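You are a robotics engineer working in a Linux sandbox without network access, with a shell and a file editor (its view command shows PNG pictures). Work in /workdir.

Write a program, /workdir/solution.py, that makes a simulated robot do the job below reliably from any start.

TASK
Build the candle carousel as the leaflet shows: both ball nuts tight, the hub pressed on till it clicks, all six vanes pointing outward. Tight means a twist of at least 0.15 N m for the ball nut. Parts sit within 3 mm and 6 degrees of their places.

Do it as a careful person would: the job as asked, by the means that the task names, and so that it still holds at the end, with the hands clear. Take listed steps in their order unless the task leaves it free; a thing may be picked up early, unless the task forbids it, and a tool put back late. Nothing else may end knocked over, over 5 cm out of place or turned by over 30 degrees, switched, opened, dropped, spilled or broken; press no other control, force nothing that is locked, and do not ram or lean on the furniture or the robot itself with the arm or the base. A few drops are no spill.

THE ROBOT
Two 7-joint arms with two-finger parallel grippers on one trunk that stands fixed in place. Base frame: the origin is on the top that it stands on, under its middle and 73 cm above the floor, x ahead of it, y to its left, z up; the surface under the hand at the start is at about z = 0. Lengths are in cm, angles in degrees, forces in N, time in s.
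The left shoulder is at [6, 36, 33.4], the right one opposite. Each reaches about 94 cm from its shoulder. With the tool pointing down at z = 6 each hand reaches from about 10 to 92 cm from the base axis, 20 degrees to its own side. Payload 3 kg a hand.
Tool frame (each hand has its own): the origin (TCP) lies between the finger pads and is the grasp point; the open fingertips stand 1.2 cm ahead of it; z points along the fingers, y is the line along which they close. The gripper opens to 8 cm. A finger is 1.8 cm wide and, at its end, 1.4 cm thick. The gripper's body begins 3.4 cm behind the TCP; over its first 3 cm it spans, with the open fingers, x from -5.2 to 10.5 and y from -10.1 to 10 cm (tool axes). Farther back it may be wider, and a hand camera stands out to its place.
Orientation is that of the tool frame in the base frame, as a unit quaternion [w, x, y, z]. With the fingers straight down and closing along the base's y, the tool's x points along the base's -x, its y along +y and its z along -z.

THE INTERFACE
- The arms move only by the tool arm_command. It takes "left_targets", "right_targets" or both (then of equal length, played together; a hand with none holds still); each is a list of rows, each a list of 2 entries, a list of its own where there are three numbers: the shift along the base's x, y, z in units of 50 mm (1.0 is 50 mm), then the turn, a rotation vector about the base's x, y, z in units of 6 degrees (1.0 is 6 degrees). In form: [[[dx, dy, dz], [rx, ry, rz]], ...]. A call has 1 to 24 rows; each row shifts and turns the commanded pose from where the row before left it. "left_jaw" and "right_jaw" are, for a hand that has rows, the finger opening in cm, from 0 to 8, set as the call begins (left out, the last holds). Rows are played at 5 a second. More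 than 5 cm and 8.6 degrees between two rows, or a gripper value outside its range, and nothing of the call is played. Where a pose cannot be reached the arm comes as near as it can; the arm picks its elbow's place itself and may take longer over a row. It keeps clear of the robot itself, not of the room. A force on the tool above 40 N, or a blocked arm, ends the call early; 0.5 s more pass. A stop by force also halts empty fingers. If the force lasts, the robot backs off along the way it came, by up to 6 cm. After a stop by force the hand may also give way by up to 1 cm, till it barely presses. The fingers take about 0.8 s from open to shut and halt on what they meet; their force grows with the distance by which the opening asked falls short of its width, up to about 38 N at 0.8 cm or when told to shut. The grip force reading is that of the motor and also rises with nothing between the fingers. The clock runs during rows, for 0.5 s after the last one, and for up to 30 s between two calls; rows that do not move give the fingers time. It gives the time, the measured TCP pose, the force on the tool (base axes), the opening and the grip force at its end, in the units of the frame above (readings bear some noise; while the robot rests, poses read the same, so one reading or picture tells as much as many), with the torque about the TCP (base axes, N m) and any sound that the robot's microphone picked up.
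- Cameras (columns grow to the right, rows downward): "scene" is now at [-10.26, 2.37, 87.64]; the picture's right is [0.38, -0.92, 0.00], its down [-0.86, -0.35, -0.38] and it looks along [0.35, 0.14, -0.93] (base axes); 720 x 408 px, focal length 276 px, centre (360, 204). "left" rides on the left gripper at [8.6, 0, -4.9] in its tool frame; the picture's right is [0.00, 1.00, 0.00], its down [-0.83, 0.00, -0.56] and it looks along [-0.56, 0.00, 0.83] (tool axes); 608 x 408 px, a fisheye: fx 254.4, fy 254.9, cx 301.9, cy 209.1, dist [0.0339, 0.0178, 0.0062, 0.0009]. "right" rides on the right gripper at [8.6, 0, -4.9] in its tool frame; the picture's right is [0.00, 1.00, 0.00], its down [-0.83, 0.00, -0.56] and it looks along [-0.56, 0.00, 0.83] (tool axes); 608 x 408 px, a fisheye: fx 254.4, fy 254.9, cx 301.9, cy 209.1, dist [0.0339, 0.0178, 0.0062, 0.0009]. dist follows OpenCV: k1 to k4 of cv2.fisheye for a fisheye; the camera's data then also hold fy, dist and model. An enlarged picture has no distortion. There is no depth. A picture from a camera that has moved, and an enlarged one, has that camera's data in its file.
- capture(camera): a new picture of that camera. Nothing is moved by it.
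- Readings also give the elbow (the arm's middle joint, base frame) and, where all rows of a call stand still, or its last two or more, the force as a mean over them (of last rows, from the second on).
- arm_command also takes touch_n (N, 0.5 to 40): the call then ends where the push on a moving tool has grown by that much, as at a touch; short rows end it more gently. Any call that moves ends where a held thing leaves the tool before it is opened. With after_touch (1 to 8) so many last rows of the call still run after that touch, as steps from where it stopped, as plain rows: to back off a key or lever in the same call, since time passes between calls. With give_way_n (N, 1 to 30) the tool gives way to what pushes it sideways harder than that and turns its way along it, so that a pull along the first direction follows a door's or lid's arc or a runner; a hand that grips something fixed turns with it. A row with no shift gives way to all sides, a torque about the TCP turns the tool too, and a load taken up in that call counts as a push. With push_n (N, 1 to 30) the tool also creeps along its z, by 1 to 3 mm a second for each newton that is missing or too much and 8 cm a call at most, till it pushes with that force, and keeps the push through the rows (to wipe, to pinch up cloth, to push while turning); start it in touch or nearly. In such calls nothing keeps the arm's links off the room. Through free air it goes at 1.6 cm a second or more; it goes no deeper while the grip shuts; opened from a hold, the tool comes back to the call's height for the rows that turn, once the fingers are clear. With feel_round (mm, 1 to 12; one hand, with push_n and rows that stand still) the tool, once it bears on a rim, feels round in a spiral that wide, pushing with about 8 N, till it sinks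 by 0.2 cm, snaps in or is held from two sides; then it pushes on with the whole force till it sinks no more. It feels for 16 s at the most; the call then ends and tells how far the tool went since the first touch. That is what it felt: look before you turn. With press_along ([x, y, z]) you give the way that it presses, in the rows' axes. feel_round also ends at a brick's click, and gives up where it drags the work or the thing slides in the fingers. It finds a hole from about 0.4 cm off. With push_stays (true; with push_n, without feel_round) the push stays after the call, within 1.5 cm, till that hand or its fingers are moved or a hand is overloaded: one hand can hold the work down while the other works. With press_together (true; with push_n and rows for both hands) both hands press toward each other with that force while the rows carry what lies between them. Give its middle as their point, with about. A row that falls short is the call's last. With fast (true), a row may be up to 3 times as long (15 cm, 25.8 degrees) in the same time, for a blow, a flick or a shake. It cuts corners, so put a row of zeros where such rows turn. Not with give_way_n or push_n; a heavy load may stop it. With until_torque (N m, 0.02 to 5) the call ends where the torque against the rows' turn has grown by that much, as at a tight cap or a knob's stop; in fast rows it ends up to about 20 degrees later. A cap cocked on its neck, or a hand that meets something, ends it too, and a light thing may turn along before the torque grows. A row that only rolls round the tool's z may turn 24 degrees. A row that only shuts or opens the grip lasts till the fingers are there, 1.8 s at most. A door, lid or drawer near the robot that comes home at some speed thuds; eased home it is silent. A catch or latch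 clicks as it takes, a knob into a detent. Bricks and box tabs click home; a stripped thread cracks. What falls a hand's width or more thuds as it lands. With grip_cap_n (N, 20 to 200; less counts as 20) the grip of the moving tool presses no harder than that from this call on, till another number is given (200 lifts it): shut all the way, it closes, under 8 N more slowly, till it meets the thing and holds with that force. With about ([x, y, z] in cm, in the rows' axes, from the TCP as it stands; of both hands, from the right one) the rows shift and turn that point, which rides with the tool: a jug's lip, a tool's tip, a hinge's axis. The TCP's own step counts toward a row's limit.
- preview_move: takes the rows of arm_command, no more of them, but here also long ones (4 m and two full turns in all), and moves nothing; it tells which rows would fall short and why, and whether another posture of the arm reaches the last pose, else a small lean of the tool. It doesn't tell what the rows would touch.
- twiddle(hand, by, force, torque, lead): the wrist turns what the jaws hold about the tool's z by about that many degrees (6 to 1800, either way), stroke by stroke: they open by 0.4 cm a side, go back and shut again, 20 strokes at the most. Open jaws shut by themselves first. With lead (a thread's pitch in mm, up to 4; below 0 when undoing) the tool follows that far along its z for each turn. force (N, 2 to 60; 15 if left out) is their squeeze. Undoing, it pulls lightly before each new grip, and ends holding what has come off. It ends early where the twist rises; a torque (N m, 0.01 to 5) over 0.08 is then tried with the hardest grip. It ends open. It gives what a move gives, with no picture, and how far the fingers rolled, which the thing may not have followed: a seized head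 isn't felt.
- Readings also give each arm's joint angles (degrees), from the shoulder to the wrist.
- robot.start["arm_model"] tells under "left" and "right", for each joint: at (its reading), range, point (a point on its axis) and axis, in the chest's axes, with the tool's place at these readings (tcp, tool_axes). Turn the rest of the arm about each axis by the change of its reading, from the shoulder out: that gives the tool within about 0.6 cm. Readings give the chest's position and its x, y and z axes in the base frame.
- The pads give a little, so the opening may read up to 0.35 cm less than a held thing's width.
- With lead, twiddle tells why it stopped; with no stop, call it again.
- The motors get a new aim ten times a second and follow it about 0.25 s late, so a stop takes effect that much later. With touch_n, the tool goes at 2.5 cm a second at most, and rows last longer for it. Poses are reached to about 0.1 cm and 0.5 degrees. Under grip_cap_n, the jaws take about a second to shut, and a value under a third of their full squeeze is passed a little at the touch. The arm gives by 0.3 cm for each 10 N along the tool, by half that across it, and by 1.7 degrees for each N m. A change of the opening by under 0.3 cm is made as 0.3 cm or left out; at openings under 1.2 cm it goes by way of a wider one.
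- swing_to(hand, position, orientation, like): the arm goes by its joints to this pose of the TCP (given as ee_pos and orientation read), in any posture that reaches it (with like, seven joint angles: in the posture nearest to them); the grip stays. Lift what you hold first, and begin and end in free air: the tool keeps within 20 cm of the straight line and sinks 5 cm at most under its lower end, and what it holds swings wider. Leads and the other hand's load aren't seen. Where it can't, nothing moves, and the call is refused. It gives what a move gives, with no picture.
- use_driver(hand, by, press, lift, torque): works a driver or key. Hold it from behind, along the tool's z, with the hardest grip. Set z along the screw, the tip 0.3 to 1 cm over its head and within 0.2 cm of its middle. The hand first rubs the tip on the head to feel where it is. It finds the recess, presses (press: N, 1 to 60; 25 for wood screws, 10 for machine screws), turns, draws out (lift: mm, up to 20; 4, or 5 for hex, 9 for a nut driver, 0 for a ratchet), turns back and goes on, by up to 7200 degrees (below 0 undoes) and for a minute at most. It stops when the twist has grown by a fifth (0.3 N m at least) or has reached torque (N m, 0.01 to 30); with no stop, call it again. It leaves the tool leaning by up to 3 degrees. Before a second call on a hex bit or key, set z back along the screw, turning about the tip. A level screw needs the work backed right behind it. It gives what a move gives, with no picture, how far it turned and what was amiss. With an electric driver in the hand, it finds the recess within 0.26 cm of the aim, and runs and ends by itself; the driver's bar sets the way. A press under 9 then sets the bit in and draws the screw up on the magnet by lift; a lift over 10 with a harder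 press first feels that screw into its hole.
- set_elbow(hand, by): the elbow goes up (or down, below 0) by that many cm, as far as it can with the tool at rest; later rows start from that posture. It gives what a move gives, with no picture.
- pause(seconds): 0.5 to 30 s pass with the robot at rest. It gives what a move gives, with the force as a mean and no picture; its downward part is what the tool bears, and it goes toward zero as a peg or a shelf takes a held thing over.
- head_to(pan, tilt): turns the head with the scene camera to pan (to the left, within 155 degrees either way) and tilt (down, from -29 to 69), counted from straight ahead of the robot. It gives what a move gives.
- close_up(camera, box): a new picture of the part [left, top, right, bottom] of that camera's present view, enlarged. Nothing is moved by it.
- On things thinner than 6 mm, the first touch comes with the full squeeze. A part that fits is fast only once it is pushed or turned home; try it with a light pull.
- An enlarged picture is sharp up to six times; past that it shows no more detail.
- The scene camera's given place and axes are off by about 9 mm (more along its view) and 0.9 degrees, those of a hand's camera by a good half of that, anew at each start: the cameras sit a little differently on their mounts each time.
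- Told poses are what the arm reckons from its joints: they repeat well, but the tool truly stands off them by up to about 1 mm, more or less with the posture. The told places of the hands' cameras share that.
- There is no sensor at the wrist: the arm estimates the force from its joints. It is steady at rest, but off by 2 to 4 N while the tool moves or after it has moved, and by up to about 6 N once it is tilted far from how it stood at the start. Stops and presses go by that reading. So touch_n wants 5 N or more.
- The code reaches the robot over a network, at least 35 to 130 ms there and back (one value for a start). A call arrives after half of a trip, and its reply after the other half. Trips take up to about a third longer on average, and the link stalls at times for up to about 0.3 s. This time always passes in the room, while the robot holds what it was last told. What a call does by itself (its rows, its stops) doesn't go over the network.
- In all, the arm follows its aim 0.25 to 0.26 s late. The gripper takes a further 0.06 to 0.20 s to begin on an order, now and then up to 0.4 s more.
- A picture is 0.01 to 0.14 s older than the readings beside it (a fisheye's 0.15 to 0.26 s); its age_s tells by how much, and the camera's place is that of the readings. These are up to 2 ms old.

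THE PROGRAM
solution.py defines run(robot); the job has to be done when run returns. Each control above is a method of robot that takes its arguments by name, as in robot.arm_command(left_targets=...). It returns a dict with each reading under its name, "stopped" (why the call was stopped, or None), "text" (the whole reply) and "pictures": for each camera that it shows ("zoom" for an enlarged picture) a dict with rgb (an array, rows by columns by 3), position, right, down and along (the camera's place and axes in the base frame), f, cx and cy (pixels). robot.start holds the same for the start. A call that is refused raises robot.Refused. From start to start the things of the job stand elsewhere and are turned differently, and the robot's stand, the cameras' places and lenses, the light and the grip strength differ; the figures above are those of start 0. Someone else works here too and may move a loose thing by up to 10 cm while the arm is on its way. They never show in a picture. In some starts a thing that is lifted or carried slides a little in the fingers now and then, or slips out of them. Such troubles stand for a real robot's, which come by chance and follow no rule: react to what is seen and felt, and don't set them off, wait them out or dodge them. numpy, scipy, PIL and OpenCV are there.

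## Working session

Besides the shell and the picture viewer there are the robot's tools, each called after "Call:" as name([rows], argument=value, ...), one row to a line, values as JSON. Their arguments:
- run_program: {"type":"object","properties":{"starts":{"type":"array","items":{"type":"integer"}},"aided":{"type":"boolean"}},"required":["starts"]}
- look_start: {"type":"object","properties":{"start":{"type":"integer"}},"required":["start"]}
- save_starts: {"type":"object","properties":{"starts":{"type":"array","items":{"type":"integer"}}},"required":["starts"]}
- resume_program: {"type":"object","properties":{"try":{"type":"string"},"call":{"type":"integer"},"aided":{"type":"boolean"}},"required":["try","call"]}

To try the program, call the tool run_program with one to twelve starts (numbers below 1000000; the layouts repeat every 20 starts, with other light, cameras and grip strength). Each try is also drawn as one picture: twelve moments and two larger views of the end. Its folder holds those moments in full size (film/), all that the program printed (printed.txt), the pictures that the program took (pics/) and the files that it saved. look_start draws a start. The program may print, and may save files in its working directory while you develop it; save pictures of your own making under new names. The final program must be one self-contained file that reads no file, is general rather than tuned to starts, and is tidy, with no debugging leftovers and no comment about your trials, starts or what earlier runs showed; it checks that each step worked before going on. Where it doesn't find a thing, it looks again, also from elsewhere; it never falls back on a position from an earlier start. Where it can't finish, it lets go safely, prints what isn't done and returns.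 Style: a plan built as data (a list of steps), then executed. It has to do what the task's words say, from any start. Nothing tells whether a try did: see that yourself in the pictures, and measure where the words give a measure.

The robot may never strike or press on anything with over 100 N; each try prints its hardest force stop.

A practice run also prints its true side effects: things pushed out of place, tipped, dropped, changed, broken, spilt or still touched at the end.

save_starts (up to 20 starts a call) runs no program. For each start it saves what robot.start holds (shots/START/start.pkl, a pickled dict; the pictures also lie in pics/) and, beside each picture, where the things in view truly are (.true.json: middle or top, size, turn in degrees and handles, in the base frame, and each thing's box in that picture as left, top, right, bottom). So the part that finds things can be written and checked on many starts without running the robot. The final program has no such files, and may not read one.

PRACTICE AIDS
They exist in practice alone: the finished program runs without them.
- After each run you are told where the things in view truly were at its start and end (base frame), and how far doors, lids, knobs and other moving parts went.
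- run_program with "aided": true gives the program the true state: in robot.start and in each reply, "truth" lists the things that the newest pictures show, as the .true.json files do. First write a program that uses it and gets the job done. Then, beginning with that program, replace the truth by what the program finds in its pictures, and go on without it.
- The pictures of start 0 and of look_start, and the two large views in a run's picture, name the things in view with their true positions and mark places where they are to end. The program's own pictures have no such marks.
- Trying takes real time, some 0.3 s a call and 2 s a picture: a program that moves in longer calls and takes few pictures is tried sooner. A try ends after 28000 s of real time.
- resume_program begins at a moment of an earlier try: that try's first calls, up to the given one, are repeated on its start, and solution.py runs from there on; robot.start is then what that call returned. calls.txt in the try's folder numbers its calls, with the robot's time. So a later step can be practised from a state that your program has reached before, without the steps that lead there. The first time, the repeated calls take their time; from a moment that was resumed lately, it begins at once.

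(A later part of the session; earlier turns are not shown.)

```bash
cd /workdir && cat src/65_build.py
```

```text
# ---------------------------------------------------------------------------- doing a step

PITCH, FREE_TURNS, TIGHT = 0.1, 4.0, 0.22
TURNING_GRASP = Grasp((0, 0, 1.0), 2.4)
SPINDLE_GRASP = Grasp((0, 0, 15.1), 0.6, play=2.4)


def close_on(cell, arm, thing, goal, rise):
    """From above, brings the open fingers round a thing, measuring it on the way; goal() gives the tool's pose."""
    first = arm.look()
    cell.locate(thing, [first], 1.0)
    if not arm.can_reach(raised(goal(), rise), goal()):
        raise Failed(f"the arm does not get down to the {thing.kind.name}")
    arm.move(raised(goal(), rise))
    if arm.move(raised(goal(), 0.2), 0.5, rest=2, touch_n=8):
        raise Failed(f"the hand met something on its way to the {thing.kind.name}")
    cell.locate(thing, [arm.look(thing.cloud()), first], 0.3)
    arm.move_exactly(goal(), 0.09)


class Job:
    """One part on its way from the table to its seat."""

    def __init__(self, planner, step, way):
        self.planner, self.cell, self.step, self.way = planner, planner.cell, step, way
        self.arm, self.thing, self.carrier, self.name = way.arm, way.thing, way.carrier, step.kind.name
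        self.arrived = self.threaded = self.entered = False
        self.helper, self.turns = None, 0.0

    def seat(self, height=0.0):
        """The part's pose at that height over its seat."""
        frame = self.carrier.frame @ self.way.seat
        return shifted(frame, frame[:3, 2] * height)

    def mouth(self, height=0.0):
        return self.seat(self.step.entry + height)

    def on_spindle(self, height=0.0):
        return pose(place(self.cell.all(TURNTABLE)[0].frame, Z * (SPINDLE_TOP + height)), self.seat()[:3, :3])

    def tool_for(self, frame):
        return frame @ inverse(self.arm.grip)

    def held_frame(self):
        return self.arm.tool @ self.arm.grip

    def proceed(self):
        """Goes on from wherever the part is."""
        arm, way = self.arm, self.way
        if not arm.held:
            self.retake() if self.arrived else self.pick()
        if not self.arrived:
            arm.travel(way.put.joints, way.put.above)
            self.arrived = True
        if self.step.over_spindle and not self.threaded:
            self.thread()
        if not self.entered:
            self.enter(self.carrier, self.mouth)
            self.entered = True
        getattr(self, self.step.finish)()
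        self.let_go(way.grasp.width + RELEASE_PLAY)
        self.check_seat()

    # seeing

    def check_grip(self, view):
        """Measures how the held part sits in the fingers; it may have slid down or swung between the pads."""
        arm, kind, across = self.arm, self.step.kind, unit(self.arm.tool[:3, 1] * (X + Y))
        pivot = pose(place(arm.tool, Z * 0.4), np.column_stack([np.cross(across, Z), across, Z]))
        spin = kind.repeat > 0
        firm, slid = (fit([view], kind.shape, self.held_frame(), Freedom(pivot, np.array(spread), np.array(search)))
                      for spread, search in (((0.1, 0.1, 0.02, 0.3, 0.3, spin), (0.1, 0.1, 0, 0, 0, 0)),
                                             ((0.3, 0.1, 0.5, 0.5, 10, spin), (0.4, 0, 1.0, 0, 24, 0))))
        doubt = 0.06 + angle_between(firm.frame[:3, 2], slid.frame[:3, 2]) / 150
        sighting = slid if slid.match > firm.match + doubt else firm
        if sighting.match < 0.3:
            raise Failed(f"the {self.name} does not sit in the fingers as it should")
        self.thing.frame, arm.grip = sighting.frame, inverse(arm.tool) @ sighting.frame
        view.load = [Thing(kind, sighting.frame)]
        if angle_between(arm.grip[:3, 2], self.way.hold[2, :3]) > 7 and not self.threaded:
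            raise Askew(f"the {self.name} sits askew in the fingers")

    def look_at_held(self, *more):
        view = self.arm.look(np.vstack([place(self.held_frame(), self.step.kind.shape.cloud), *more]))
        self.check_grip(view)
        return view

    def peek(self, point):
        """Moves aside, no farther than needed, so that the camera sees a point past the held part."""
        arm = self.arm
        tools = [shifted(arm.tool, heading(yaw) * far) for far in (0, 1.5, 2.5, 3.5) for yaw in np.arange(0, 360, 45.0)]
        gaps = self.cell.space(arm).hand_gaps(np.array(tools), arm.gap, arm.load())
        ring, fingers = point + around(0.7, 1) * 0.7 + Z * 0.05, Shape(hand_shape(arm.gap)[0], grain=9, spacing=9)
        shown = []
        for tool, gap in zip(tools, gaps):
            rays = ring + np.linspace(0.01, 1, 60)[:, None, None] * (place(tool, arm.mount[:3, 3]) - ring)
            screens = [(self.step.kind.shape, tool @ arm.grip), (fingers, tool)]
            screens += [(other.kind.shape, other.frame) for other in self.cell.near(self.thing) if other.carrier]
            hidden = np.any([shape.holds(place(inverse(frame), rays)) for shape, frame in screens], (0, 1))
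            shown.append(1 - hidden.mean() - 0.08 * norm(tool[:3, 3] - arm.tool[:3, 3]) - (gap < min(gaps[0], 1.2) - 0.1))
        best = tools[int(np.argmax(shown))]
        if best is not tools[0] and arm.can_reach(best):
            arm.move(best, 1.0, rest=2)
        return arm.look()

    def height_over_seat(self):
        """Looks for the part, which the hand has left, on its way into its seat. None if it isn't there."""
        thing, reach = self.thing, self.step.entry / 2 + 0.3
        view, spin = self.arm.look(place(self.mouth(), thing.kind.shape.cloud) if reach < 2 else None), thing.kind.repeat > 0
        there = Freedom(self.seat(), np.array([0.2, 0.2, 0.15, 0.5, 0.5, spin]), np.array([0.3, 0.3, 0, 0, 0, spin]))
        above = Freedom(self.seat(reach), np.array([0.2, 0.2, reach, 2, 2, spin]), np.array([0.2, 0.2, reach, 0, 0, 0]))
        sighting = plainest(fit([view], thing.kind.shape, freedom.pivot, freedom, self.cell.near(thing))
                            for freedom in (there, above))
        if sighting.match < 0.35:
            return None
        thing.frame = sighting.frame
        return thing.position[2] - self.seat()[2, 3]

    def check_seat(self):
        height = self.height_over_seat()
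        if height is None or height > 0.5:
            raise Failed(f"the {self.name} has not stayed in its seat")
        self.note_seated()

    def note_seated(self):
        self.thing.frame = self.seat()
        if self.carrier.kind in KIT:
            self.thing.carrier, self.thing.seat = self.carrier, self.way.seat
        else:
            self.cell.forget(self.carrier)

    # handling

    def grip(self):
        arm, grasp = self.arm, self.way.grasp
        arm.set_jaw(0)
        if abs(arm.gap - grasp.width + 0.07) > 0.22:
            raise Failed(f"the fingers missed the {self.name}")
        arm.held, arm.held_gap, arm.grip = self.thing, arm.gap, inverse(arm.tool) @ self.thing.frame
        arm.grip = shifted(arm.grip, -Y * place(arm.grip, grasp.point + 0.25 * Z)[1])

    def pick(self):
        arm, thing, way = self.arm, self.thing, self.way
        self.cell.other(arm).park()
        arm.set_jaw(way.grasp.opening)
        arm.travel(way.pick.joints, way.pick.above)
        close_on(self.cell, arm, thing, lambda: thing.footing() @ way.hold, way.rise)
        self.grip()
        if arm.move(raised(arm.tool, way.rise), 1.0, rest=1):
            raise Failed(f"the {self.name} did not come up")
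        if self.step.leaves and lean_of(thing.frame) < 5:
            self.cell.things.append(Thing(self.step.leaves, thing.footing()))
        self.look_at_held()

    def retake(self):
        """Takes hold again of a part that has stuck on its way into its seat."""
        arm, way = self.arm, self.way
        goal = pose(self.thing.position, self.seat()[:3, :3]) @ way.hold
        arm.move(raised(goal, way.rise), 1.5)
        if arm.move(goal, 0.5, rest=2, touch_n=8):
            raise Failed(f"the hand met something on its way to the {self.name}")
        self.grip()

    def lay_down(self):
        arm, (spot, station) = self.arm, self.planner.spare_place(self.way)
        arm.travel(station.joints, station.above)
        arm.move(raised(station.tool, -0.1), 0.3, touch_n=7)
        self.let_go(self.way.grasp.opening)
        self.thing.frame = spot

    def let_go(self, opening):
        self.arm.held = None
        self.arm.set_jaw(opening)
        self.arm.move(raised(self.arm.tool, self.way.rise), 1.5, rest=2)

    def line_up(self, target, mouth):
        """Brings the held part to just over a mouth, measuring both it and the thing that has the mouth.
        A part that is already threaded on the spindle can't be moved aside for the first look."""
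        first = self.arm.look() if self.threaded else self.peek(mouth()[:3, 3])
        self.check_grip(first)
        if not self.threaded:
            self.cell.locate_built(target, first)
        for height, step in ((1.5, 1.0), (0.5, 0.5)):
            if self.arm.move(self.tool_for(mouth(height)), step, rest=2 * (height < 1), touch_n=10):
                raise Failed(f"the {self.name} met something over its seat")
        second = self.look_at_held(mouth()[:3, 3] + CORNERS * (3, 3, 0))
        if not self.threaded:
            self.cell.locate(target, [second, first], 0.3)
        self.arm.move_exactly(self.tool_for(mouth(0.25)))

    def lower(self, frame, step, force):
        """Lowers the held part toward a pose till it bears; tells how far it is still above it."""
        self.arm.move(self.tool_for(frame), step, touch_n=force)
        self.thing.frame = self.held_frame()
        return self.thing.position[2] - frame[2, 3]

    def feel_round(self, target, mouth, reach):
        """Feels for the way down past a rim that the part bears on; tells whether it has sunk."""
        before = self.arm.tool[2, 3]
        self.arm.play([STILL] * 3, push_n=8, feel_round=reach, press_along=[0, 0, -1])
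        self.thing.frame = self.held_frame()
        if self.arm.tool[2, 3] > before - 0.45:
            return False
        self.cell.relocate(target, shifted(target.frame, (self.thing.position - mouth()[:3, 3]) * (X + Y)))
        return True

    def enter(self, target, mouth):
        """Starts the held part into a mouth: by sight, and where that fails by feel."""
        for reach in (3, 3, 5):
            self.line_up(target, mouth)
            if self.lower(mouth(-0.55), 0.1, 7) < 0.25:
                return
            if self.feel_round(target, mouth, reach) and self.thing.position[2] < mouth(-0.3)[2, 3]:
                return
            self.arm.move(raised(self.arm.tool, 2.0), 1.0, rest=1)
        raise Failed(f"the {self.name} did not go in")

    def thread(self):
        """Slips the part over the spindle. It sinks just the same if it swings in the fingers instead, so look."""
        self.enter(self.cell.all(TURNTABLE)[0], self.on_spindle)
        self.lower(self.on_spindle(-1.1), 0.2, 7)
        self.look_at_held()
        if self.thing.position[2] > self.on_spindle(-0.5)[2, 3]:
            raise Failed(f"the {self.name} did not go over the spindle")
        self.threaded = True
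        self.lower(self.mouth(1.5), 0.3, 10)

    def rest(self):
        """Lowers the part into its seat. It may catch on the way, as where a rod's thread ends."""
        for attempt in range(4):
            if self.thing.position[2] > self.seat(1.5)[2, 3]:
                self.lower(self.seat(0.6), 0.25, 10)
            short = self.lower(self.seat(-0.12), 0.1, 10)
            if short < 0.35:
                return
            if not self.feel_round(self.carrier, self.mouth, 2) and self.threaded:
                self.waggle(0.8 * (attempt + 1))
        raise Failed(f"the {self.name} stopped {short:.1f} cm short of its seat")

    def waggle(self, angle):
        """Turns the part a little either way about its upright axis while pressing it down."""
        rows = [[[0.0, 0.0, 0.0], [0.0, 0.0, way * angle / 24]] for way in [1] * 4 + [-1] * 8 + [1] * 4]
        about = self.held_frame()[:3, 3] - self.arm.tool[:3, 3]
        self.arm.play(rows, push_n=5, press_along=[0, 0, -1], about=about.tolist())

    def press(self):
        """Pushes the hub down the spindle, harder each time, till it clicks."""
        self.lower(self.seat(), 0.1, 6)
        for depth in (0.5, 0.75, 0.95):
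            self.lower(self.seat(-depth), 0.1, 34)
            if self.cell.heard("snap", "click"):
                return
        raise Failed(f"the {self.name} did not click")

    # screwing

    def brace(self):
        """The other hand forks the carousel's far side, so that it can't turn along with a nut. Gives its grasp."""
        helper, foot = self.cell.other(self.arm), self.cell.all(FOOT)[0]
        grasp, station = self.planner.brace(self.step, self.way)
        hold = inverse(foot.frame) @ station.tool
        helper.set_jaw(grasp.opening)
        helper.travel(station.joints, station.above)
        self.helper = helper
        close_on(self.cell, helper, foot, lambda: foot.frame @ hold, BRACE_RISE)
        helper.set_jaw(grasp.width + 0.6)
        return grasp

    def release_brace(self):
        if self.helper:
            helper, self.helper = self.helper, None
            helper.set_jaw(helper.gap + 1.6)
            helper.move(raised(helper.tool, BRACE_RISE), 1.5, rest=2)

    def regrip(self, wind_back_to=None):
        arm = self.arm
        if arm.gap < self.way.grasp.width + 0.35:
            arm.set_jaw(self.way.grasp.width + RELEASE_PLAY)
        if wind_back_to is not None:
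            if arm.roll(arm.roll_range()[0]) or arm.move(pose(wind_back_to, arm.tool[:3, :3]), rest=1):
                raise Failed("the hand met something")
        arm.set_jaw(0)
        if abs(arm.gap - self.way.grasp.width) > 0.35:
            raise Failed(f"the fingers lost the {self.name}")

    def screw(self):
        """Runs the nut down stroke by stroke, the carousel free to centre itself under the hand. Then, with the
        carousel held fast, turns on till the twist keeps rising at once from each fresh grip."""
        arm, hold = self.arm, TURNING_GRASP.tool(0)
        self.lower(self.seat(), 0.1, 5)
        arm.held = None
        arm.set_jaw(self.way.grasp.opening)
        arm.move_exactly(upright(np.r_[self.seat()[:2, 3], self.thing.position[2]], yaw_of(arm.tool @ inverse(hold))) @ hold)
        grasp = self.brace()
        self.regrip()
        start, stalls = arm.tool[:3, 3] + Z * self.turns * PITCH, 0
        lowest = max(self.seat()[2, 3], NUT_LEVEL) + hold[2, 3]
        while stalls < 3:
            if self.turns > 9:
                self.turns = FREE_TURNS
                raise Failed(f"the {self.name} does not get tight")
            yaw, stroke = yaw_of(arm.tool), arm.roll_range()[1]
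            if self.turns < FREE_TURNS:
                stopped = arm.move(raised(arm.tool, -PITCH)) or arm.roll(stroke)
            else:
                if self.helper.gap > grasp.width + 0.3:
                    self.helper.set_jaw(0)
                if abs(self.helper.gap - grasp.width) > 0.3:
                    raise Failed("the other hand missed the carousel")
                stopped = arm.roll(stroke, 6 if stalls else 12, until_torque=TIGHT)
            gained = (yaw - yaw_of(arm.tool) + 20) % 360 - 20
            self.turns += gained / 360
            stalls = stalls + 1 if stopped and gained < 40 else max(stalls - 1, 0)
            height = max(start[2] - self.turns * PITCH + 0.05, lowest)
            self.regrip(np.r_[start[:2], height] if arm.roll_range()[1] < 70 else None)
        arm.roll(55, 5)
        arm.set_jaw(self.way.grasp.width + RELEASE_PLAY)
        self.release_brace()
        self.cell.locate(self.carrier, [self.cell.other(arm).look()], 1.0)

    # after a failed attempt

    def recover(self, failure):
        """Backs off and finds out where things are now. Gives the job to go on with, or None to begin afresh."""
        arm, way, cell = self.arm, self.way, self.cell
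        cell.call("pause", seconds=1.0)
        if arm.held:
            return self.carry_on(failure)
        arm.set_jaw(max(arm.gap, way.grasp.opening))
        self.release_brace()
        if self.arrived:
            arm.rise_to(max(arm.tool[2, 3], (self.mouth(way.rise) @ way.hold)[2, 3]))
            height = self.height_over_seat()
            if height is not None and height < 0.35 and self.step.finish == "rest":
                return self.note_seated()
            if height is not None and (height < self.step.entry - 0.3 or self.threaded):
                self.entered = height < self.step.entry - 0.3
                return self
        if not isinstance(failure, Dropped):
            self.planner.shunned.append((arm, way.pick.joints, 2))
        cell.forget(self.thing)
        cell.recount(arm, self.thing.position)
        return None

    def carry_on(self, failure):
        """With the part still in the fingers: another way to a seat, or else a fresh grasp from the table."""
        arm, way = self.arm, self.way
        arm.rise_to(max(arm.tool[2, 3] + 2, way.put.above[2, 3] * self.arrived))
        self.arrived = self.threaded = self.entered = False
        if not isinstance(failure, Askew):
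            self.planner.shunned.append((arm, way.put.joints, 1))
            self.cell.recount(arm, self.carrier.position)
        by_corners = abs(arm.grip[1, 2]) > 0.08
        onward = None if by_corners else self.planner.choose_anew(self.step, way)
        if onward:
            return Job(self.planner, self.step, onward)
        return self.lay_down()

    def give_up(self):
        """Lets go: of a part that has been started into its seat where it is, of any other on the table."""
        self.release_brace()
        if self.arm.held and (self.entered or self.threaded):
            self.let_go(self.way.grasp.opening)
        elif self.arm.held:
            self.arm.rise_to(self.arm.tool[2, 3] + 3)
            self.lay_down()


def shunt_vane(planner, step):
    way = planner.choose(SHUNT_VANE)
    if not way:
        raise Failed("no hand can take a vane to its place")
    return Job(planner, SHUNT_VANE, way)


def swivel(planner, step, thing, handle, grasp, angles):
    """Turns a thing about an upright handle on it, by that one of the angles that leaves the best way to do a step.
    Gives the job if that is best done as things stand."""
    cell, frame, axis, options = planner.cell, thing.frame, pose(handle.position), []

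    def turned(angle, start):
        return axis @ upright((0, 0, 0), angle) @ inverse(axis) @ start

    for angle in angles:
        cell.relocate(thing, turned(angle, frame))
        way = planner.choose(step)
        if way:
            options.append((way.cost + bool(angle) * (0.2 + abs(angle) / 200 + 2 * cell.is_crowded(thing)), angle, way))
    cell.relocate(thing, frame)
    if not options:
        raise Failed(f"no hand can take a {step.kind.name} to its place")
    _, angle, way = min(options, key=lambda option: option[0])
    if not angle:
        return Job(planner, step, way)
    arm, station = planner.station_at(handle, grasp)
    hold = inverse(frame) @ station.tool
    cell.other(arm).park()
    arm.set_jaw(grasp.opening)
    arm.travel(station.joints, station.above)
    cell.locate_built(thing, arm.look())
    close_on(cell, arm, thing, lambda: pose(place(thing.frame, hold[:3, 3]), station.tool[:3, :3]), BRACE_RISE)
    arm.roll(np.clip(0, *(arm.roll_range() + angle)))
    arm.set_jaw(0)
    arm.roll(-angle, min(12, abs(angle) / 8))
    arm.set_jaw(grasp.opening)
    arm.move(raised(arm.tool, BRACE_RISE), 1.5, rest=2)
    cell.relocate(thing, turned(angle, thing.frame))
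    if thing.carrier:
        thing.seat = thing.seat @ upright((0, 0, 0), angle)
    else:
        planner.swivelled -= angle
    cell.locate_built(thing, arm.look())
    return None


def spin_turntable(planner, step):
    turntable = planner.cell.all(TURNTABLE)[0]
    return swivel(planner, step, turntable, turntable, SPINDLE_GRASP, range(-150, 181, 30))


def swivel_carousel(planner, step):
    """A little way, by the nut that is already tight and in the sense that tightens it."""
    foot, nuts = planner.cell.all(FOOT)[0], planner.cell.built(NUT)
    angles = [-angle for angle in (7, 14, 21) if nuts and planner.swivelled + angle <= 21]
    return swivel(planner, step, foot, (nuts or [foot])[0], TURNING_GRASP, [0] + angles)


# ---------------------------------------------------------------------------- working through a plan

def undone(cell, plan):
    return [step for k, step in enumerate(plan) if len(cell.built(step.kind)) <= plan[:k].count(step)]


def begin(planner, step):
    """A job that does the step or leads up to it; None where a detour has just been made."""
    way = planner.choose(step)
    if way and way.put.cost <= step.bearable:
        return Job(planner, step, way)
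    if step.detour and planner.cell.loose(step.kind):
        return step.detour(planner, step)
    raise Failed(f"no hand can take a {step.kind.name} to its place")


def work_through(planner, plan):
    cell, job, failure, rounds, left = planner.cell, None, None, 0, None
    while steps := undone(cell, plan):
        if len(steps) != left:
            planner.shunned, rounds, left = [], 0, len(steps)
        rounds += 1 if job or not failure else 3
        if rounds > ROUNDS:
            raise failure or Failed(f"the {steps[0].kind.name} did not get to its place")
        try:
            if failure:
                print(f"{failure}; trying again")
                job = job.recover(failure) if job else cell.seek_anew(steps[0].kind)
            else:
                planner.job = job = job or begin(planner, steps[0])
                job = job and job.proceed()
            failure = None
        except Failed as new:
            failure = new


ROUNDS = 14
```

```bash
cd /workdir && cat src/40_arm.py src/50_cell.py
```

```text
# ---------------------------------------------------------------------------- room to move

CORNERS = np.array(list(itertools.product((-1, 1), repeat=3)))
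FINGER_ALLOWANCE, LIMB_ALLOWANCE, CAMERA_BERTH = 0.6, 1.2, 0.7
FOREARM = [(33, 0, 7.5), (27, 0, 7), (21, 1.5, 7), (15, 4.5, 7), (8, 7, 6.5), (0, 8, 6.2), (0, 0, 6.2)]


class Space:
    """What one arm has to keep clear of: points on things, a floor, bounds, and the rest of the robot."""

    def __init__(self, points, floor, bounds, limbs, base):
        self.points = np.asarray(points, np.float32).reshape(-1, 3)
        self.floor, self.bounds, self.limbs, self.base = floor, bounds, limbs, base

    def box_gaps(self, tools, boxes, points, level=None):
        """For each tool pose, the least distance from boxes riding on the tool to the points or the floor.
        Where a level is given for each pose, what lies under it does not count."""
        gaps = np.full(len(tools), 3.0)
        for middle, half in boxes:
            frames = tools @ middle
            if level is None:
                gaps = np.minimum(gaps, frames[:, 2, 3] - abs(frames[:, 2, :3]) @ half - self.floor)
            reach = abs(frames[:, :3, :3]) @ half + 3
            low, high = (frames[:, :3, 3] - reach).min(0), (frames[:, :3, 3] + reach).max(0)
            near = points[((points > low) & (points < high)).all(1)]
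            if len(near):
                local = (near - frames[:, None, :3, 3].astype(np.float32)) @ frames[:, :3, :3].astype(np.float32)
                out = abs(local) - half.astype(np.float32)
                distance = np.sqrt((np.maximum(out, 0) ** 2).sum(-1)) + np.minimum(out.max(-1), 0)
                if level is not None:
                    distance[near[:, 2] < level[:, None]] = 3
                gaps = np.minimum(gaps, distance.min(1))
        return gaps

    def hand_gaps(self, tools, opening, load=(), at_work=False):
        """The hand's room at each tool pose. Fingers are meant to come closer than its body, and at work
        their tips go down to just over whatever they work on."""
        fingers, body = hand_shape(opening)
        tips = place(fingers[0].frame, fingers[0].corners)
        gaps = []
        for some in np.array_split(tools, -(-len(tools) // 24)):
            level = some[:, 2, 3] + (some[:, 2, :3] @ tips.T).min(1) - 0.05 if at_work else None
            gaps.append(np.minimum.reduce([
                self.box_gaps(some, boxes_of(fingers), self.points, level) + FINGER_ALLOWANCE,
                self.box_gaps(some, boxes_of(body) + list(load), self.points),
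                self.box_gaps(some, boxes_of(body[:3]), self.base) + FINGER_ALLOWANCE,
                self.box_gaps(some, boxes_of(body[3:4]), self.base) - CAMERA_BERTH]))
        corners = np.vstack([place(middle, CORNERS * half) for middle, half in boxes_of(body)])
        corners = corners @ tools[:, :3, :3].transpose(0, 2, 1) + tools[:, None, :3, 3]
        return np.minimum(np.concatenate(gaps), self.ball_gaps(corners, 0, False))

    def ball_gaps(self, centres, radii, with_things=True):
        gaps = np.minimum(centres - self.bounds[0], self.bounds[1] - centres)[..., :2].min(-1)
        gaps = np.minimum(gaps, (norm(centres[..., None, :] - self.limbs[0]) - self.limbs[1]).min(-1))
        if with_things:
            gaps = np.minimum(gaps, centres[..., 2] - self.floor)
            if len(self.points):
                gaps = np.minimum(gaps, cKDTree(self.points).query(centres, distance_upper_bound=12)[0])
        return (gaps - radii).min(-1)


def limb_balls(chain, joints):
    """Balls that enclose an arm from the shoulder to the wrist, in each posture: (centres, radii)."""
    tools, points, axes = chain.forward(joints)
    elbow, wrist = points[:, 3], points[:, 4]
    knuckle = tools[:, :3, 3] - 20.7 * tools[:, :3, 2]
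    balls = [(points[:, 0] + (points[:, 2] - points[:, 0]) * share, 8) for share in (0.3, 0.55, 0.8)]
    balls += [(elbow + axes[:, 3] * side, 7.5) for side in (-5, 5)]
    balls += [(wrist + (axes[:, 4] * back - axes[:, 5] * aside) * chain.outward, radius) for back, aside, radius in FOREARM]
    balls += [(knuckle + tools[:, :3, 2] * side, 5) for side in (-4, 2)]
    return np.stack([centre for centre, _ in balls], 1), np.array([radius for _, radius in balls], float)


def swings(start, goal):
    """The postures at which a long move by the joints is broken into short ones."""
    count = max(1, int(np.ceil((abs(goal - start) / (70, 50, 70, 50, 70, 60, 120)).max())))
    return [start + (goal - start) * (k + 1) / count for k in range(count)]


def column(xy, radius, height):
    return place(pose((*xy, 0)), Turned([(radius, 0), (radius, height)]).surface(1.2))


# ---------------------------------------------------------------------------- the arms

class Arm:
    def __init__(self, cell, side):
        start = cell.robot.start
        self.cell, self.robot, self.side = cell, cell.robot, side
        self.chain = Chain(start["arm_model"][side], pose(start["chest position"], np.array(start["chest axes"]).T))
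        self.outward = self.chain.outward
        self.lens = start["pictures"][side]
        self.mount = inverse(self.tool) @ pose(self.lens["position"], camera_axes(self.lens))
        self.mounting = np.eye(4)
        self.held, self.grip, self.held_gap = None, None, 0.0

    # readings

    @property
    def tool(self):
        w, x, y, z = self.cell.reading[self.side + "_orientation"]
        return pose(self.cell.reading[self.side + "_ee_pos"], Rotation.from_quat([x, y, z, w]).as_matrix())

    @property
    def joints(self):
        return np.array(self.cell.reading[self.side + "_joint angles"], float)

    @property
    def gap(self):
        return self.cell.reading[self.side + "_finger_gap"]

    @property
    def force(self):
        return np.array(self.cell.reading[self.side + "_wrist_force"], float)

    def check_hold(self):
        if self.held and self.gap < 0.6 * self.held_gap:
            thing, self.held = self.held, None
            thing.frame = self.tool @ self.grip
            raise Dropped(f"the {thing.kind.name} has slipped out of the fingers")

    # pictures

    def view_of(self, picture):
        """The camera's place is reckoned from the tool's, so that the two agree in every posture."""
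        axes = camera_axes(picture)
        told = pose(self.tool[:3, 3] - axes @ inverse(self.mount)[:3, 3], axes)
        fingers, body = hand_shape(self.gap)
        return View(picture, told, self.mounting, boxes_of(fingers + body[:1], self.tool))

    def look(self, points=None):
        """A picture, enlarged to the given points where they lie close enough together."""
        if points is not None:
            wide = View(self.lens, self.tool @ self.mount, self.mounting)
            pixels = wide.project(points)
            middle = (pixels.min(0) + pixels.max(0)) / 2
            half = np.maximum(np.ptp(pixels, axis=0) / 2 + 8, (100, 80))
            low, high = np.maximum(middle - half, (75, 0)), np.minimum(middle + half, wide.size - (75, 0))
            if (high - low).min() > 40 and (high - low).max() < 380:
                box = [int(v) for v in (*low, *high)]
                return self.view_of(self.robot.close_up(camera=self.side, box=box)["pictures"]["zoom"])
        return self.view_of(self.robot.capture(camera=self.side)["pictures"][self.side])

    def aimed(self, point, yaw, tilt, distance):
        """The tool's pose from which the camera looks straight at the point."""
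        camera = pose(axes=tool_axes(yaw, tilt)) @ self.mount
        return pose(point - camera[:3, 2] * distance - camera[:3, 3], tool_axes(yaw, tilt))

    # straight moves

    def rows_to(self, goal, step=3.0, swivel=6.0):
        shift = goal[:3, 3] - self.tool[:3, 3]
        swing = turn_vector(goal[:3, :3] @ self.tool[:3, :3].T)
        count = max(1, int(np.ceil(max(norm(shift) / step, norm(swing) / swivel))))
        return [[(shift / count / 5).tolist(), (swing / count / 6).tolist()]] * count

    def play(self, rows, jaw=None, **options):
        """Plays rows; tells why the arm was stopped, if it was."""
        if jaw is not None:
            options[self.side + "_jaw"] = float(np.clip(jaw, 0, 8))
        for first in range(0, len(rows), 24):
            reply = self.cell.call("arm_command", **{self.side + "_targets": rows[first:first + 24]}, **options)
            if reply["stopped"]:
                return reply["stopped"]
        return None

    def move(self, goal, step=3.0, rest=0, **options):
        return self.play(self.rows_to(goal, step) + [STILL] * rest, **options)

    def move_exactly(self, goal, within=0.06):
        """Moves a short way through free air and works off what the joints' friction leaves over."""
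        for share in (1.0, 0.6, 0.5, 0.6, 0.5):
            miss = goal[:3, 3] - self.tool[:3, 3]
            if norm(miss * (1, 1, 0.5)) < within and norm(turn_vector(goal[:3, :3] @ self.tool[:3, :3].T)) < 0.3:
                return
            if self.move(between(self.tool, goal, share), 1.0, rest=2):
                raise Failed("the hand met something")
        if norm(goal[:3, 3] - self.tool[:3, 3]) > 0.3:
            raise Failed("the arm fell short")

    def can_reach(self, *goals):
        rows, now = [], self.tool
        for goal in goals:
            rows.append([((goal[:3, 3] - now[:3, 3]) / 5).tolist(), (turn_vector(goal[:3, :3] @ now[:3, :3].T) / 6).tolist()])
            now = goal
        return "fall short" not in self.robot.preview_move(**{self.side + "_targets": rows})["text"]

    def rise_to(self, height):
        """Goes straight up, as far toward that height as the arm's posture lets it."""
        for share in (1.0, 0.6, 0.3):
            goal = shifted(self.tool, Z * (height - self.tool[2, 3]) * share)
            if goal[2, 3] > self.tool[2, 3] + 1 and self.can_reach(goal):
                self.move(goal, 2.0)
                return

    def set_jaw(self, opening):
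        self.play([STILL] * 2, jaw=opening)

    def roll(self, angle, step=24.0, **options):
        """Turns the hand about its own axis; clockwise, as seen from behind, is positive."""
        count = max(1, int(np.ceil(abs(angle) / step)))
        return self.play([[[0.0, 0.0, 0.0], (self.tool[:3, 2] * angle / count / 6).tolist()]] * count + [STILL], **options)

    def roll_range(self):
        """How far the hand can roll from here: (anticlockwise, clockwise)."""
        ends = np.array([self.chain.low[6] + 20, self.chain.high[6] - 20]) - self.joints[6]
        return np.sort(ends * np.sign(self.chain.axes[6] @ self.chain.tool[:3, 2]))

    # moves by the joints

    def load(self):
        return boxes_of(self.held.kind.shape.solids, self.grip) if self.held else []

    def gaps(self, space, joints, opening=None, load=None):
        tools = self.chain.forward(joints)[0]
        hand = space.hand_gaps(tools, self.gap if opening is None else opening, self.load() if load is None else load)
        return np.minimum(hand, space.ball_gaps(*limb_balls(self.chain, joints)) + LIMB_ALLOWANCE)

    def postures(self, tools):
        """For each pose, first guesses with the wrist turned several ways, solved: (index, joints)."""
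        way = tools[:, :3, 3] - 15 * tools[:, :3, 2] - self.chain.shoulder
        swing = np.degrees(np.arctan2(way[:, 1], way[:, 0])) * self.chain.axes[0, 2]
        yaw = np.degrees(np.arctan2(-tools[:, 0, 1], tools[:, 1, 1])) * self.chain.axes[0, 2]
        seeds, index = [], []
        for k in range(len(tools)):
            near = norm(way[k, :2]) < 36
            for wrist in (0, -70, 70, -125, 125) if near else (0, -30, 30):
                bend = (5, 160, 0) if near and tools[k, 2, 3] < 18 else (0, 130, 45)
                seeds.append([swing[k], bend[0], 0, bend[1], wrist, bend[2], wrap(swing[k] - yaw[k] + wrist + 45) - 45])
                index.append(k)
        joints, reached = self.chain.solve(tools[index], np.array(seeds))
        return np.array(index)[reached], joints[reached]

    def route(self, space, start, goal, *hand):
        """Postures that lead from one posture to another along clear straight lines between the joints."""
        ends = np.array([start, goal])
        end_tools, end_gaps = self.chain.forward(ends)[0], self.gaps(space, ends, *hand)

        def is_clear(a, b):
            stops = swings(a, b)
            return all(swing_is_clear(*pair) for pair in zip([a] + stops, stops))

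        def swing_is_clear(a, b):
            sweep = abs(b - a) @ (0.9, 0.9, 0.6, 0.8, 0.45, 0.45, 0.2)
            path = a + np.linspace(0, 1, int(sweep / 3) + 3)[:, None] * (b - a)
            tools = self.chain.forward(path)[0]
            tips = tools[:, :3, 3]
            chord = tips[0] + np.linspace(0, 1, len(tips))[:, None] * (tips[-1] - tips[0])
            if norm(tips - chord).max() > 14 or tips[:, 2].min() < tips[[0, -1], 2].min() - 3.5:
                return False
            from_ends = norm(tips[:, None] - end_tools[:, :3, 3]) + 0.1 * angle_between(tools[:, None, :3, 0], end_tools[:, :3, 0])
            wanted = np.minimum(TRAVEL_ROOM, (np.minimum(end_gaps, TRAVEL_ROOM) - 0.4 + 0.15 * from_ends).min(1))
            return all((self.gaps(space, path[k::3], *hand) >= wanted[k::3]).all() for k in (1, 0, 2))

        if is_clear(start, goal):
            return [goal]
        random = np.random.default_rng(0)
        nodes, verdicts = list(ends), {(0, 1): False}
        for attempt in range(6):
            tools, seeds = [], []
            for k in range(40 if attempt else 10):
                share = (0, 1, random.uniform())[k % (3 if attempt else 2)]
                tool = between(end_tools[0], end_tools[1], share)
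                away = unit((tool[:3, 3] - self.chain.shoulder) * (X + Y))
                rise = random.uniform(2, max(10, 42 - tool[2, 3])) if attempt else 6.5 * (k // 2 + 1)
                sideways = (away * random.uniform(0, 1) + random.normal(0, 0.4, 3) * (X + Y)) * 5 * attempt
                tools.append(shifted(tool, Z * rise + sideways))
                seeds.append(start + share * (goal - start) + random.normal(0, 6 * attempt, 7))
            joints = self.chain.solve(np.array(tools), np.array(seeds), 12)[0]
            joints = np.clip(joints, self.chain.low + 6, self.chain.high - 6)
            nodes += list(joints[self.gaps(space, joints, *hand) > np.clip(end_gaps.min(), 1, TRAVEL_ROOM)])
            costs = abs(np.array(nodes)[:, None] - np.array(nodes)).max(-1) + 25
            for _ in range(80):
                setbacks = np.zeros(len(nodes))
                for (a, b), clear in verdicts.items():
                    costs[a, b] = costs[b, a] = costs[a, b] if clear else 0
                    setbacks[[a, b]] += 0 if clear else 8
                setbacks[:2] = 0
                previous = dijkstra(costs + (costs > 0) * setbacks, indices=0, return_predecessors=True)[1]
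                if previous[1] < 0:
                    break
                way = [1]
                while way[0] != 0:
                    way.insert(0, previous[way[0]])
                for a, b in zip(way, way[1:]):
                    if (a, b) not in verdicts:
                        verdicts[a, b] = is_clear(nodes[a], nodes[b])
                    if not verdicts[a, b]:
                        break
                else:
                    return [nodes[k] for k in way[1:]]
        raise Failed("there is no clear way for the arm")

    def finds_way(self, *leg):
        try:
            return bool(self.route(*leg))
        except Failed:
            return False

    def swing(self, joints, tool=None):
        """One move by the joints. The robot refuses those that pass close to things: then it goes in two halves,
        and a short stretch goes slowly and straight."""
        tool = self.chain.forward(joints)[0][0] if tool is None else tool
        x, y, z, w = Rotation.from_matrix(tool[:3, :3]).as_quat().tolist()
        try:
            stopped = self.cell.call("swing_to", hand=self.side, position=tool[:3, 3].tolist(),
                                     orientation=[w, x, y, z], like=joints.tolist())["stopped"]
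        except self.robot.Refused as refusal:
            if abs(joints - self.joints).max() > 16:
                halfway = (self.joints + joints) / 2
                self.swing(halfway)
                if abs(halfway - self.joints).max() > 8:
                    raise Failed(f"the {self.side} arm strays from its way") from refusal
                return self.swing(joints, tool)
            if not self.can_reach(tool):
                raise Failed(f"the {self.side} arm can't get there") from refusal
            stopped = self.move(tool, 1.0, touch_n=12)
        if stopped:
            raise Failed(f"the {self.side} hand met something")

    def travel(self, goal, tool):
        """Goes to a posture by the joints, in short swings, and comes to rest there."""
        stops = [self.joints]
        for via in self.route(self.cell.space(self), self.joints, goal):
            stops += swings(stops[-1], via)
        for joints in stops[1:-1]:
            self.swing(joints)
        self.swing(goal, tool)
        self.cell.call("pause", seconds=0.5)

    def go(self, *tools):
        """Travels to the first of these poses that the arm reaches with room to spare."""
        space = self.cell.space(self)
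        for tool in tools:
            joints = self.postures(tool[None])[1]
            if len(joints):
                merit = np.minimum(self.chain.room(joints), 1) - abs(joints - self.joints).max(1) / 300
                merit -= abs(joints[:, 4]) / 200 + 10 * (self.gaps(space, joints) < TRAVEL_ROOM)
                if merit.max() > -5:
                    return self.travel(joints[merit.argmax()], tool)
        raise Failed("the arm finds no free place there")

    def withdraw(self):
        """Opens empty fingers a little and lifts them off whatever they are round."""
        if not self.held and self.tool[2, 3] < 26:
            self.set_jaw(self.gap + 0.8)
            self.rise_to(self.tool[2, 3] + 4)

    def park(self):
        place_ = self.chain.shoulder * (X + Y) + (33, 3 * self.outward, 54)
        if norm(self.tool[:3, 3] - place_) > 3:
            self.go(pose(place_, tool_axes(0)))


STILL = [[0.0, 0.0, 0.0], [0.0, 0.0, 0.0]]
TRAVEL_ROOM = 2.2



# ---------------------------------------------------------------------------- the work place

UNSEEN_HEIGHT = 28.0
PEDESTAL = Turned([(9.0, 0), (9.0, 11.5), (9.9, 12.5), (9.9, 40)]).surface(1.2)
KIT = (FOOT, TURNTABLE, TREE, HUB, BEAM, VANE, PILLAR, TEALIGHT, NUT)


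class Cell:
    """The robot with what it knows of the table."""

    def __init__(self, robot):
        self.robot, self.reading = robot, robot.start
        self.things, self.stands, self.floor = [], np.zeros((0, 3)), UNSEEN_HEIGHT
        self.bounds = np.array([(-35.0, -62.0, 0.0), (72.0, 66.5, 0.0)])
        self.left, self.right = self.arms = Arm(self, "left"), Arm(self, "right")

    def call(self, name, **arguments):
        self.reading = getattr(self.robot, name)(**arguments)
        for arm in self.arms:
            arm.check_hold()
        return self.reading

    def heard(self, *sounds):
        """Whether the microphone picked up one of these during the last call."""
        return any(sound in line for line in self.reading["text"].splitlines() if line.startswith("heard") for sound in sounds)

    def other(self, arm):
        return self.left if arm is self.right else self.right

    def all(self, kind):
        return [thing for thing in self.things if thing.kind is kind]

    def loose(self, kind):
        return [thing for thing in self.all(kind) if thing.carrier is None]

    def built(self, kind):
        return [thing for thing in self.all(kind) if thing.carrier]

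    def with_riders(self, thing):
        return [thing] + [part for rider in self.things if rider.carrier is thing for part in self.with_riders(rider)]

    def forget(self, *things):
        self.things = [thing for thing in self.things if thing not in things]

    def relocate(self, thing, frame):
        """Notes a thing's new pose; what it carries goes along."""
        for rider in self.things:
            if rider.carrier is thing:
                self.relocate(rider, frame @ inverse(thing.frame) @ rider.frame)
        thing.frame = frame

    def is_crowded(self, thing):
        """Whether a thing that stands on the table comes up against anything else there."""
        others = np.vstack([self.stands] + [t.cloud() for t in self.things if t not in self.with_riders(thing)])
        return not thing.carrier and cKDTree(others).query(thing.cloud())[0].min() < 0.6

    def space(self, arm, without=(), parked=False, extra=()):
        """What an arm has to keep clear of; the other arm may be taken as parked out of its way."""
        other = self.other(arm)
        points = [t.cloud() for t in self.things if t not in without and t is not arm.held]
        points += [self.stands, column((0, 0), 6.5, 14), column(other.chain.shoulder[:2], 10, 40), *extra]
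        centres = spaced((-4, 0, 10), (-10, 0, 95), 6)
        radii = np.full(len(centres), 6.0)
        if not parked:
            points.append(place(other.tool, HAND_CLOUD))
            limbs = limb_balls(other.chain, other.joints)
            centres, radii = np.vstack([centres, limbs[0][0]]), np.r_[radii, limbs[1] + 1.5]
        return Space(np.vstack(points), self.floor, self.bounds, (centres, radii),
                     (PEDESTAL + arm.chain.shoulder * (X + Y)).astype(np.float32))

    # measuring

    def near(self, *group):
        """The things that may hide some of a group. What the hands hold is noted in each view."""
        return [other for other in self.things if other not in (*group, self.left.held, self.right.held)
                and other.kind is not LEAFLET and norm(other.position[:2] - group[0].position[:2]) < 22]

    def locate(self, thing, views, search):
        """Measures a thing that is about where it was last seen."""
        stance = thing.kind.stances[0]
        if thing.carrier:
            return self.locate_rotor(thing, views, 0.2, 2, 0)
        freedom = resting(thing.frame, search, 3 * search * (thing.kind.repeat > 0), stance.lift, stance.lean)
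        starts = [thing.rolled_to(roll) for roll in stance.rolls if search > 0.5]
        sighting = plainest(fit(views, thing.kind.shape, start, freedom, self.near(thing)) for start in starts or [thing.frame])
        self.relocate(thing, sighting.sure(thing))

    def locate_rotor(self, thing, views, search, spin, rock):
        """Measures the turntable or the hub along with what it carries. They spin as one."""
        turntable, group = self.all(TURNTABLE)[0], self.with_riders(thing)
        freedom = Freedom(thing.frame, np.array([0.15, 0.15, 0.06, 0.3 + rock, 0.3 + rock, spin]),
                          np.array([search, search, 0, rock, rock, spin]))
        frame = fit(views, Assembly(group), thing.frame, freedom, self.near(*group)).sure(thing)
        self.relocate(turntable, frame @ inverse(thing.frame) @ turntable.frame)
        turntable.seat = upright(turntable.seat[:3, 3], yaw_of(turntable.frame) - yaw_of(turntable.carrier.frame))

    def square_up(self):
        """Forgets the small errors of earlier measurements: the foot lies flat, and each part sits in its seat."""
        foot = self.all(FOOT)[0]
        foot.frame = upright(foot.position * (X + Y), yaw_of(foot.frame))
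        for thing in self.with_riders(foot)[1:]:
            thing.frame = thing.carrier.frame @ thing.seat

    def locate_built(self, thing, view):
        """Measures the foot, unless the vanes hide it, then what rides on it. Until the beam is on,
        the turntable rocks on its pin."""
        if thing.kind is RACK_SLOT:
            return self.locate(thing, [view], 0.5)
        self.square_up()
        try:
            self.locate(self.all(FOOT)[0], [view], 1.0)
        except Failed:
            if thing.kind is not HUB:
                raise
        if thing.kind is not FOOT:
            rocks = not self.built(BEAM)
            self.locate_rotor(thing, [view], 0.3 * (not rocks), 25, 4 * rocks)

    # looking about

    def survey_of(self, views):
        screens = [(pose(arm.chain.shoulder * (X + Y) + Z * 20), np.array([9.0, 9, 20])) for arm in self.arms]
        screens += [(pose(Z * 10), np.array([5.0, 5, 10]))]
        screens += [(thing.frame @ LEAFLET_FACE[0], LEAFLET_FACE[1]) for thing in self.all(LEAFLET)]
        return Survey(views, screens)

    def overview(self, arm, x, y, yaw=0.0):
        """A wide picture from high over a place."""
        self.other(arm).park()
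        arm.go(*[arm.aimed(np.array([x + ahead, y, 0]), yaw, tilt, distance)
                 for ahead in (0, 6, 12) for distance in (44, 50) for tilt in (-25, -10)])
        return arm.look()

    def calibrate(self, arm, foot):
        """Looks at the foot from several sides to learn how the hand's camera sits. Gives the wide views."""
        close, wide = [], []
        rim = np.vstack([around(11.5, 3) * 11.5, around(9, 3) * 9 + Z * 15])
        for yaw, tilt in ((-90, 5), (-80, -28), (0, -15), (70, -25), (35, 5), (-40, 0)):
            if len(close) < 4:
                try:
                    arm.go(*[arm.aimed(foot.position + Z * 2, yaw * arm.outward, tilt, d) for d in range(36, 54, 4)])
                except Failed:
                    continue
                close.append(arm.look(place(foot.frame, rim)))
                if yaw:
                    wide.append(arm.look())
        arm.mounting, foot.frame = mounting_error(close, foot.frame)
        return wide

    def take_stock(self):
        """Finds the foot, checks both hand cameras on it, then finds the leaflet and all the parts."""
        for arm in self.arms:
            arm.move(shifted(arm.tool, Z * max(0.0, 36 - arm.tool[2, 3])))
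        views = []
        for arm, sides in ((self.right, (-20, 0, 20)), (self.left, (36,))):
            own = []
            for y in sides:
                own.append(self.overview(arm, 36, y))
                self.things = self.things or self.survey_of(own[-1:]).find(FOOT, 1, [])
                if self.things:
                    break
            else:
                raise Failed("the foot was not found")
            own += self.calibrate(arm, self.things[0])
            for view in own:
                view.camera = view.told @ arm.mounting
            views += own
        self.things += self.survey_of(views).find(LEAFLET, 1, self.things)
        survey = self.survey_of(views)
        for kind in KIT[1:]:
            self.things += survey.find(kind, kind.count, self.things)
        self.stands = survey.stands([t for t in self.things if t.kind.colour == "brown"])
        self.floor = 0.0
        if self.missing():
            self.recount(self.right, self.things[0].position)
        self.stands = np.vstack([self.stands] + [column(t.position[:2], 4.5, 2.0) for t in self.all(TURNTABLE)])

    def missing(self):
        return [kind for kind in KIT if len(self.all(kind)) < kind.count]

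    def recount(self, arm, near):
        """Looks over the table again, about a place and then farther off, till every part is accounted for."""
        arm.rise_to(22)
        x, y = np.clip(near[:2], (20, -36), (46, 44))
        spots = [(x, y, 0), (x, y, -60 * arm.outward), (26, -28, 70), (46, -22, 0), (20, 2, 40), (42, 10, 0), (34, 42, -40)]
        views = []
        for k, (x, y, yaw) in enumerate(spots):
            arm = arm if k < 2 else self.left if y > 0 else self.right
            try:
                views.append(self.overview(arm, x, y, yaw))
            except Dropped:
                raise
            except Failed:
                continue
            if len(views) > 1:
                survey = self.survey_of(views)
                for thing in [t for t in self.things if t.kind in KIT and t not in (self.left.held, self.right.held)]:
                    self.confirm(thing, survey, near)
                for kind in self.missing():
                    self.things += survey.find(kind, kind.count - len(self.all(kind)), self.things,
                                               0.3 if k + 1 == len(spots) else 0.45)
                if not self.missing():
                    return

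    def seek_anew(self, kind):
        """Forgets where the loose parts of a kind were taken to be, and looks for them again."""
        self.forget(*self.loose(kind))
        self.recount(self.right, self.all(FOOT)[0].position)

    def confirm(self, thing, survey, near):
        """Forgets a loose thing that no longer shows where it was; the foot is sought anew, with all that it carries."""
        views = survey.best_views(thing.cloud().mean(0))
        if views and thing.carrier is None and norm(thing.position - near) < 25:
            others = [other for other in self.things if other is not thing]
            sighting = fit(views, thing.kind.shape, thing.frame, resting(thing.frame, 0.4, thing.kind is FOOT), others)
            if thing.kind is not FOOT:
                if sighting.match < 0.4:
                    self.forget(thing)
            elif sighting.match > 0.4:
                self.relocate(thing, sighting.frame)
            else:
                for foot in survey.find(FOOT, 1, []):
                    self.relocate(thing, upright(foot.position, yaw_of(thing.frame) + wrap(yaw_of(foot.frame) - yaw_of(thing.frame), 180)))
```

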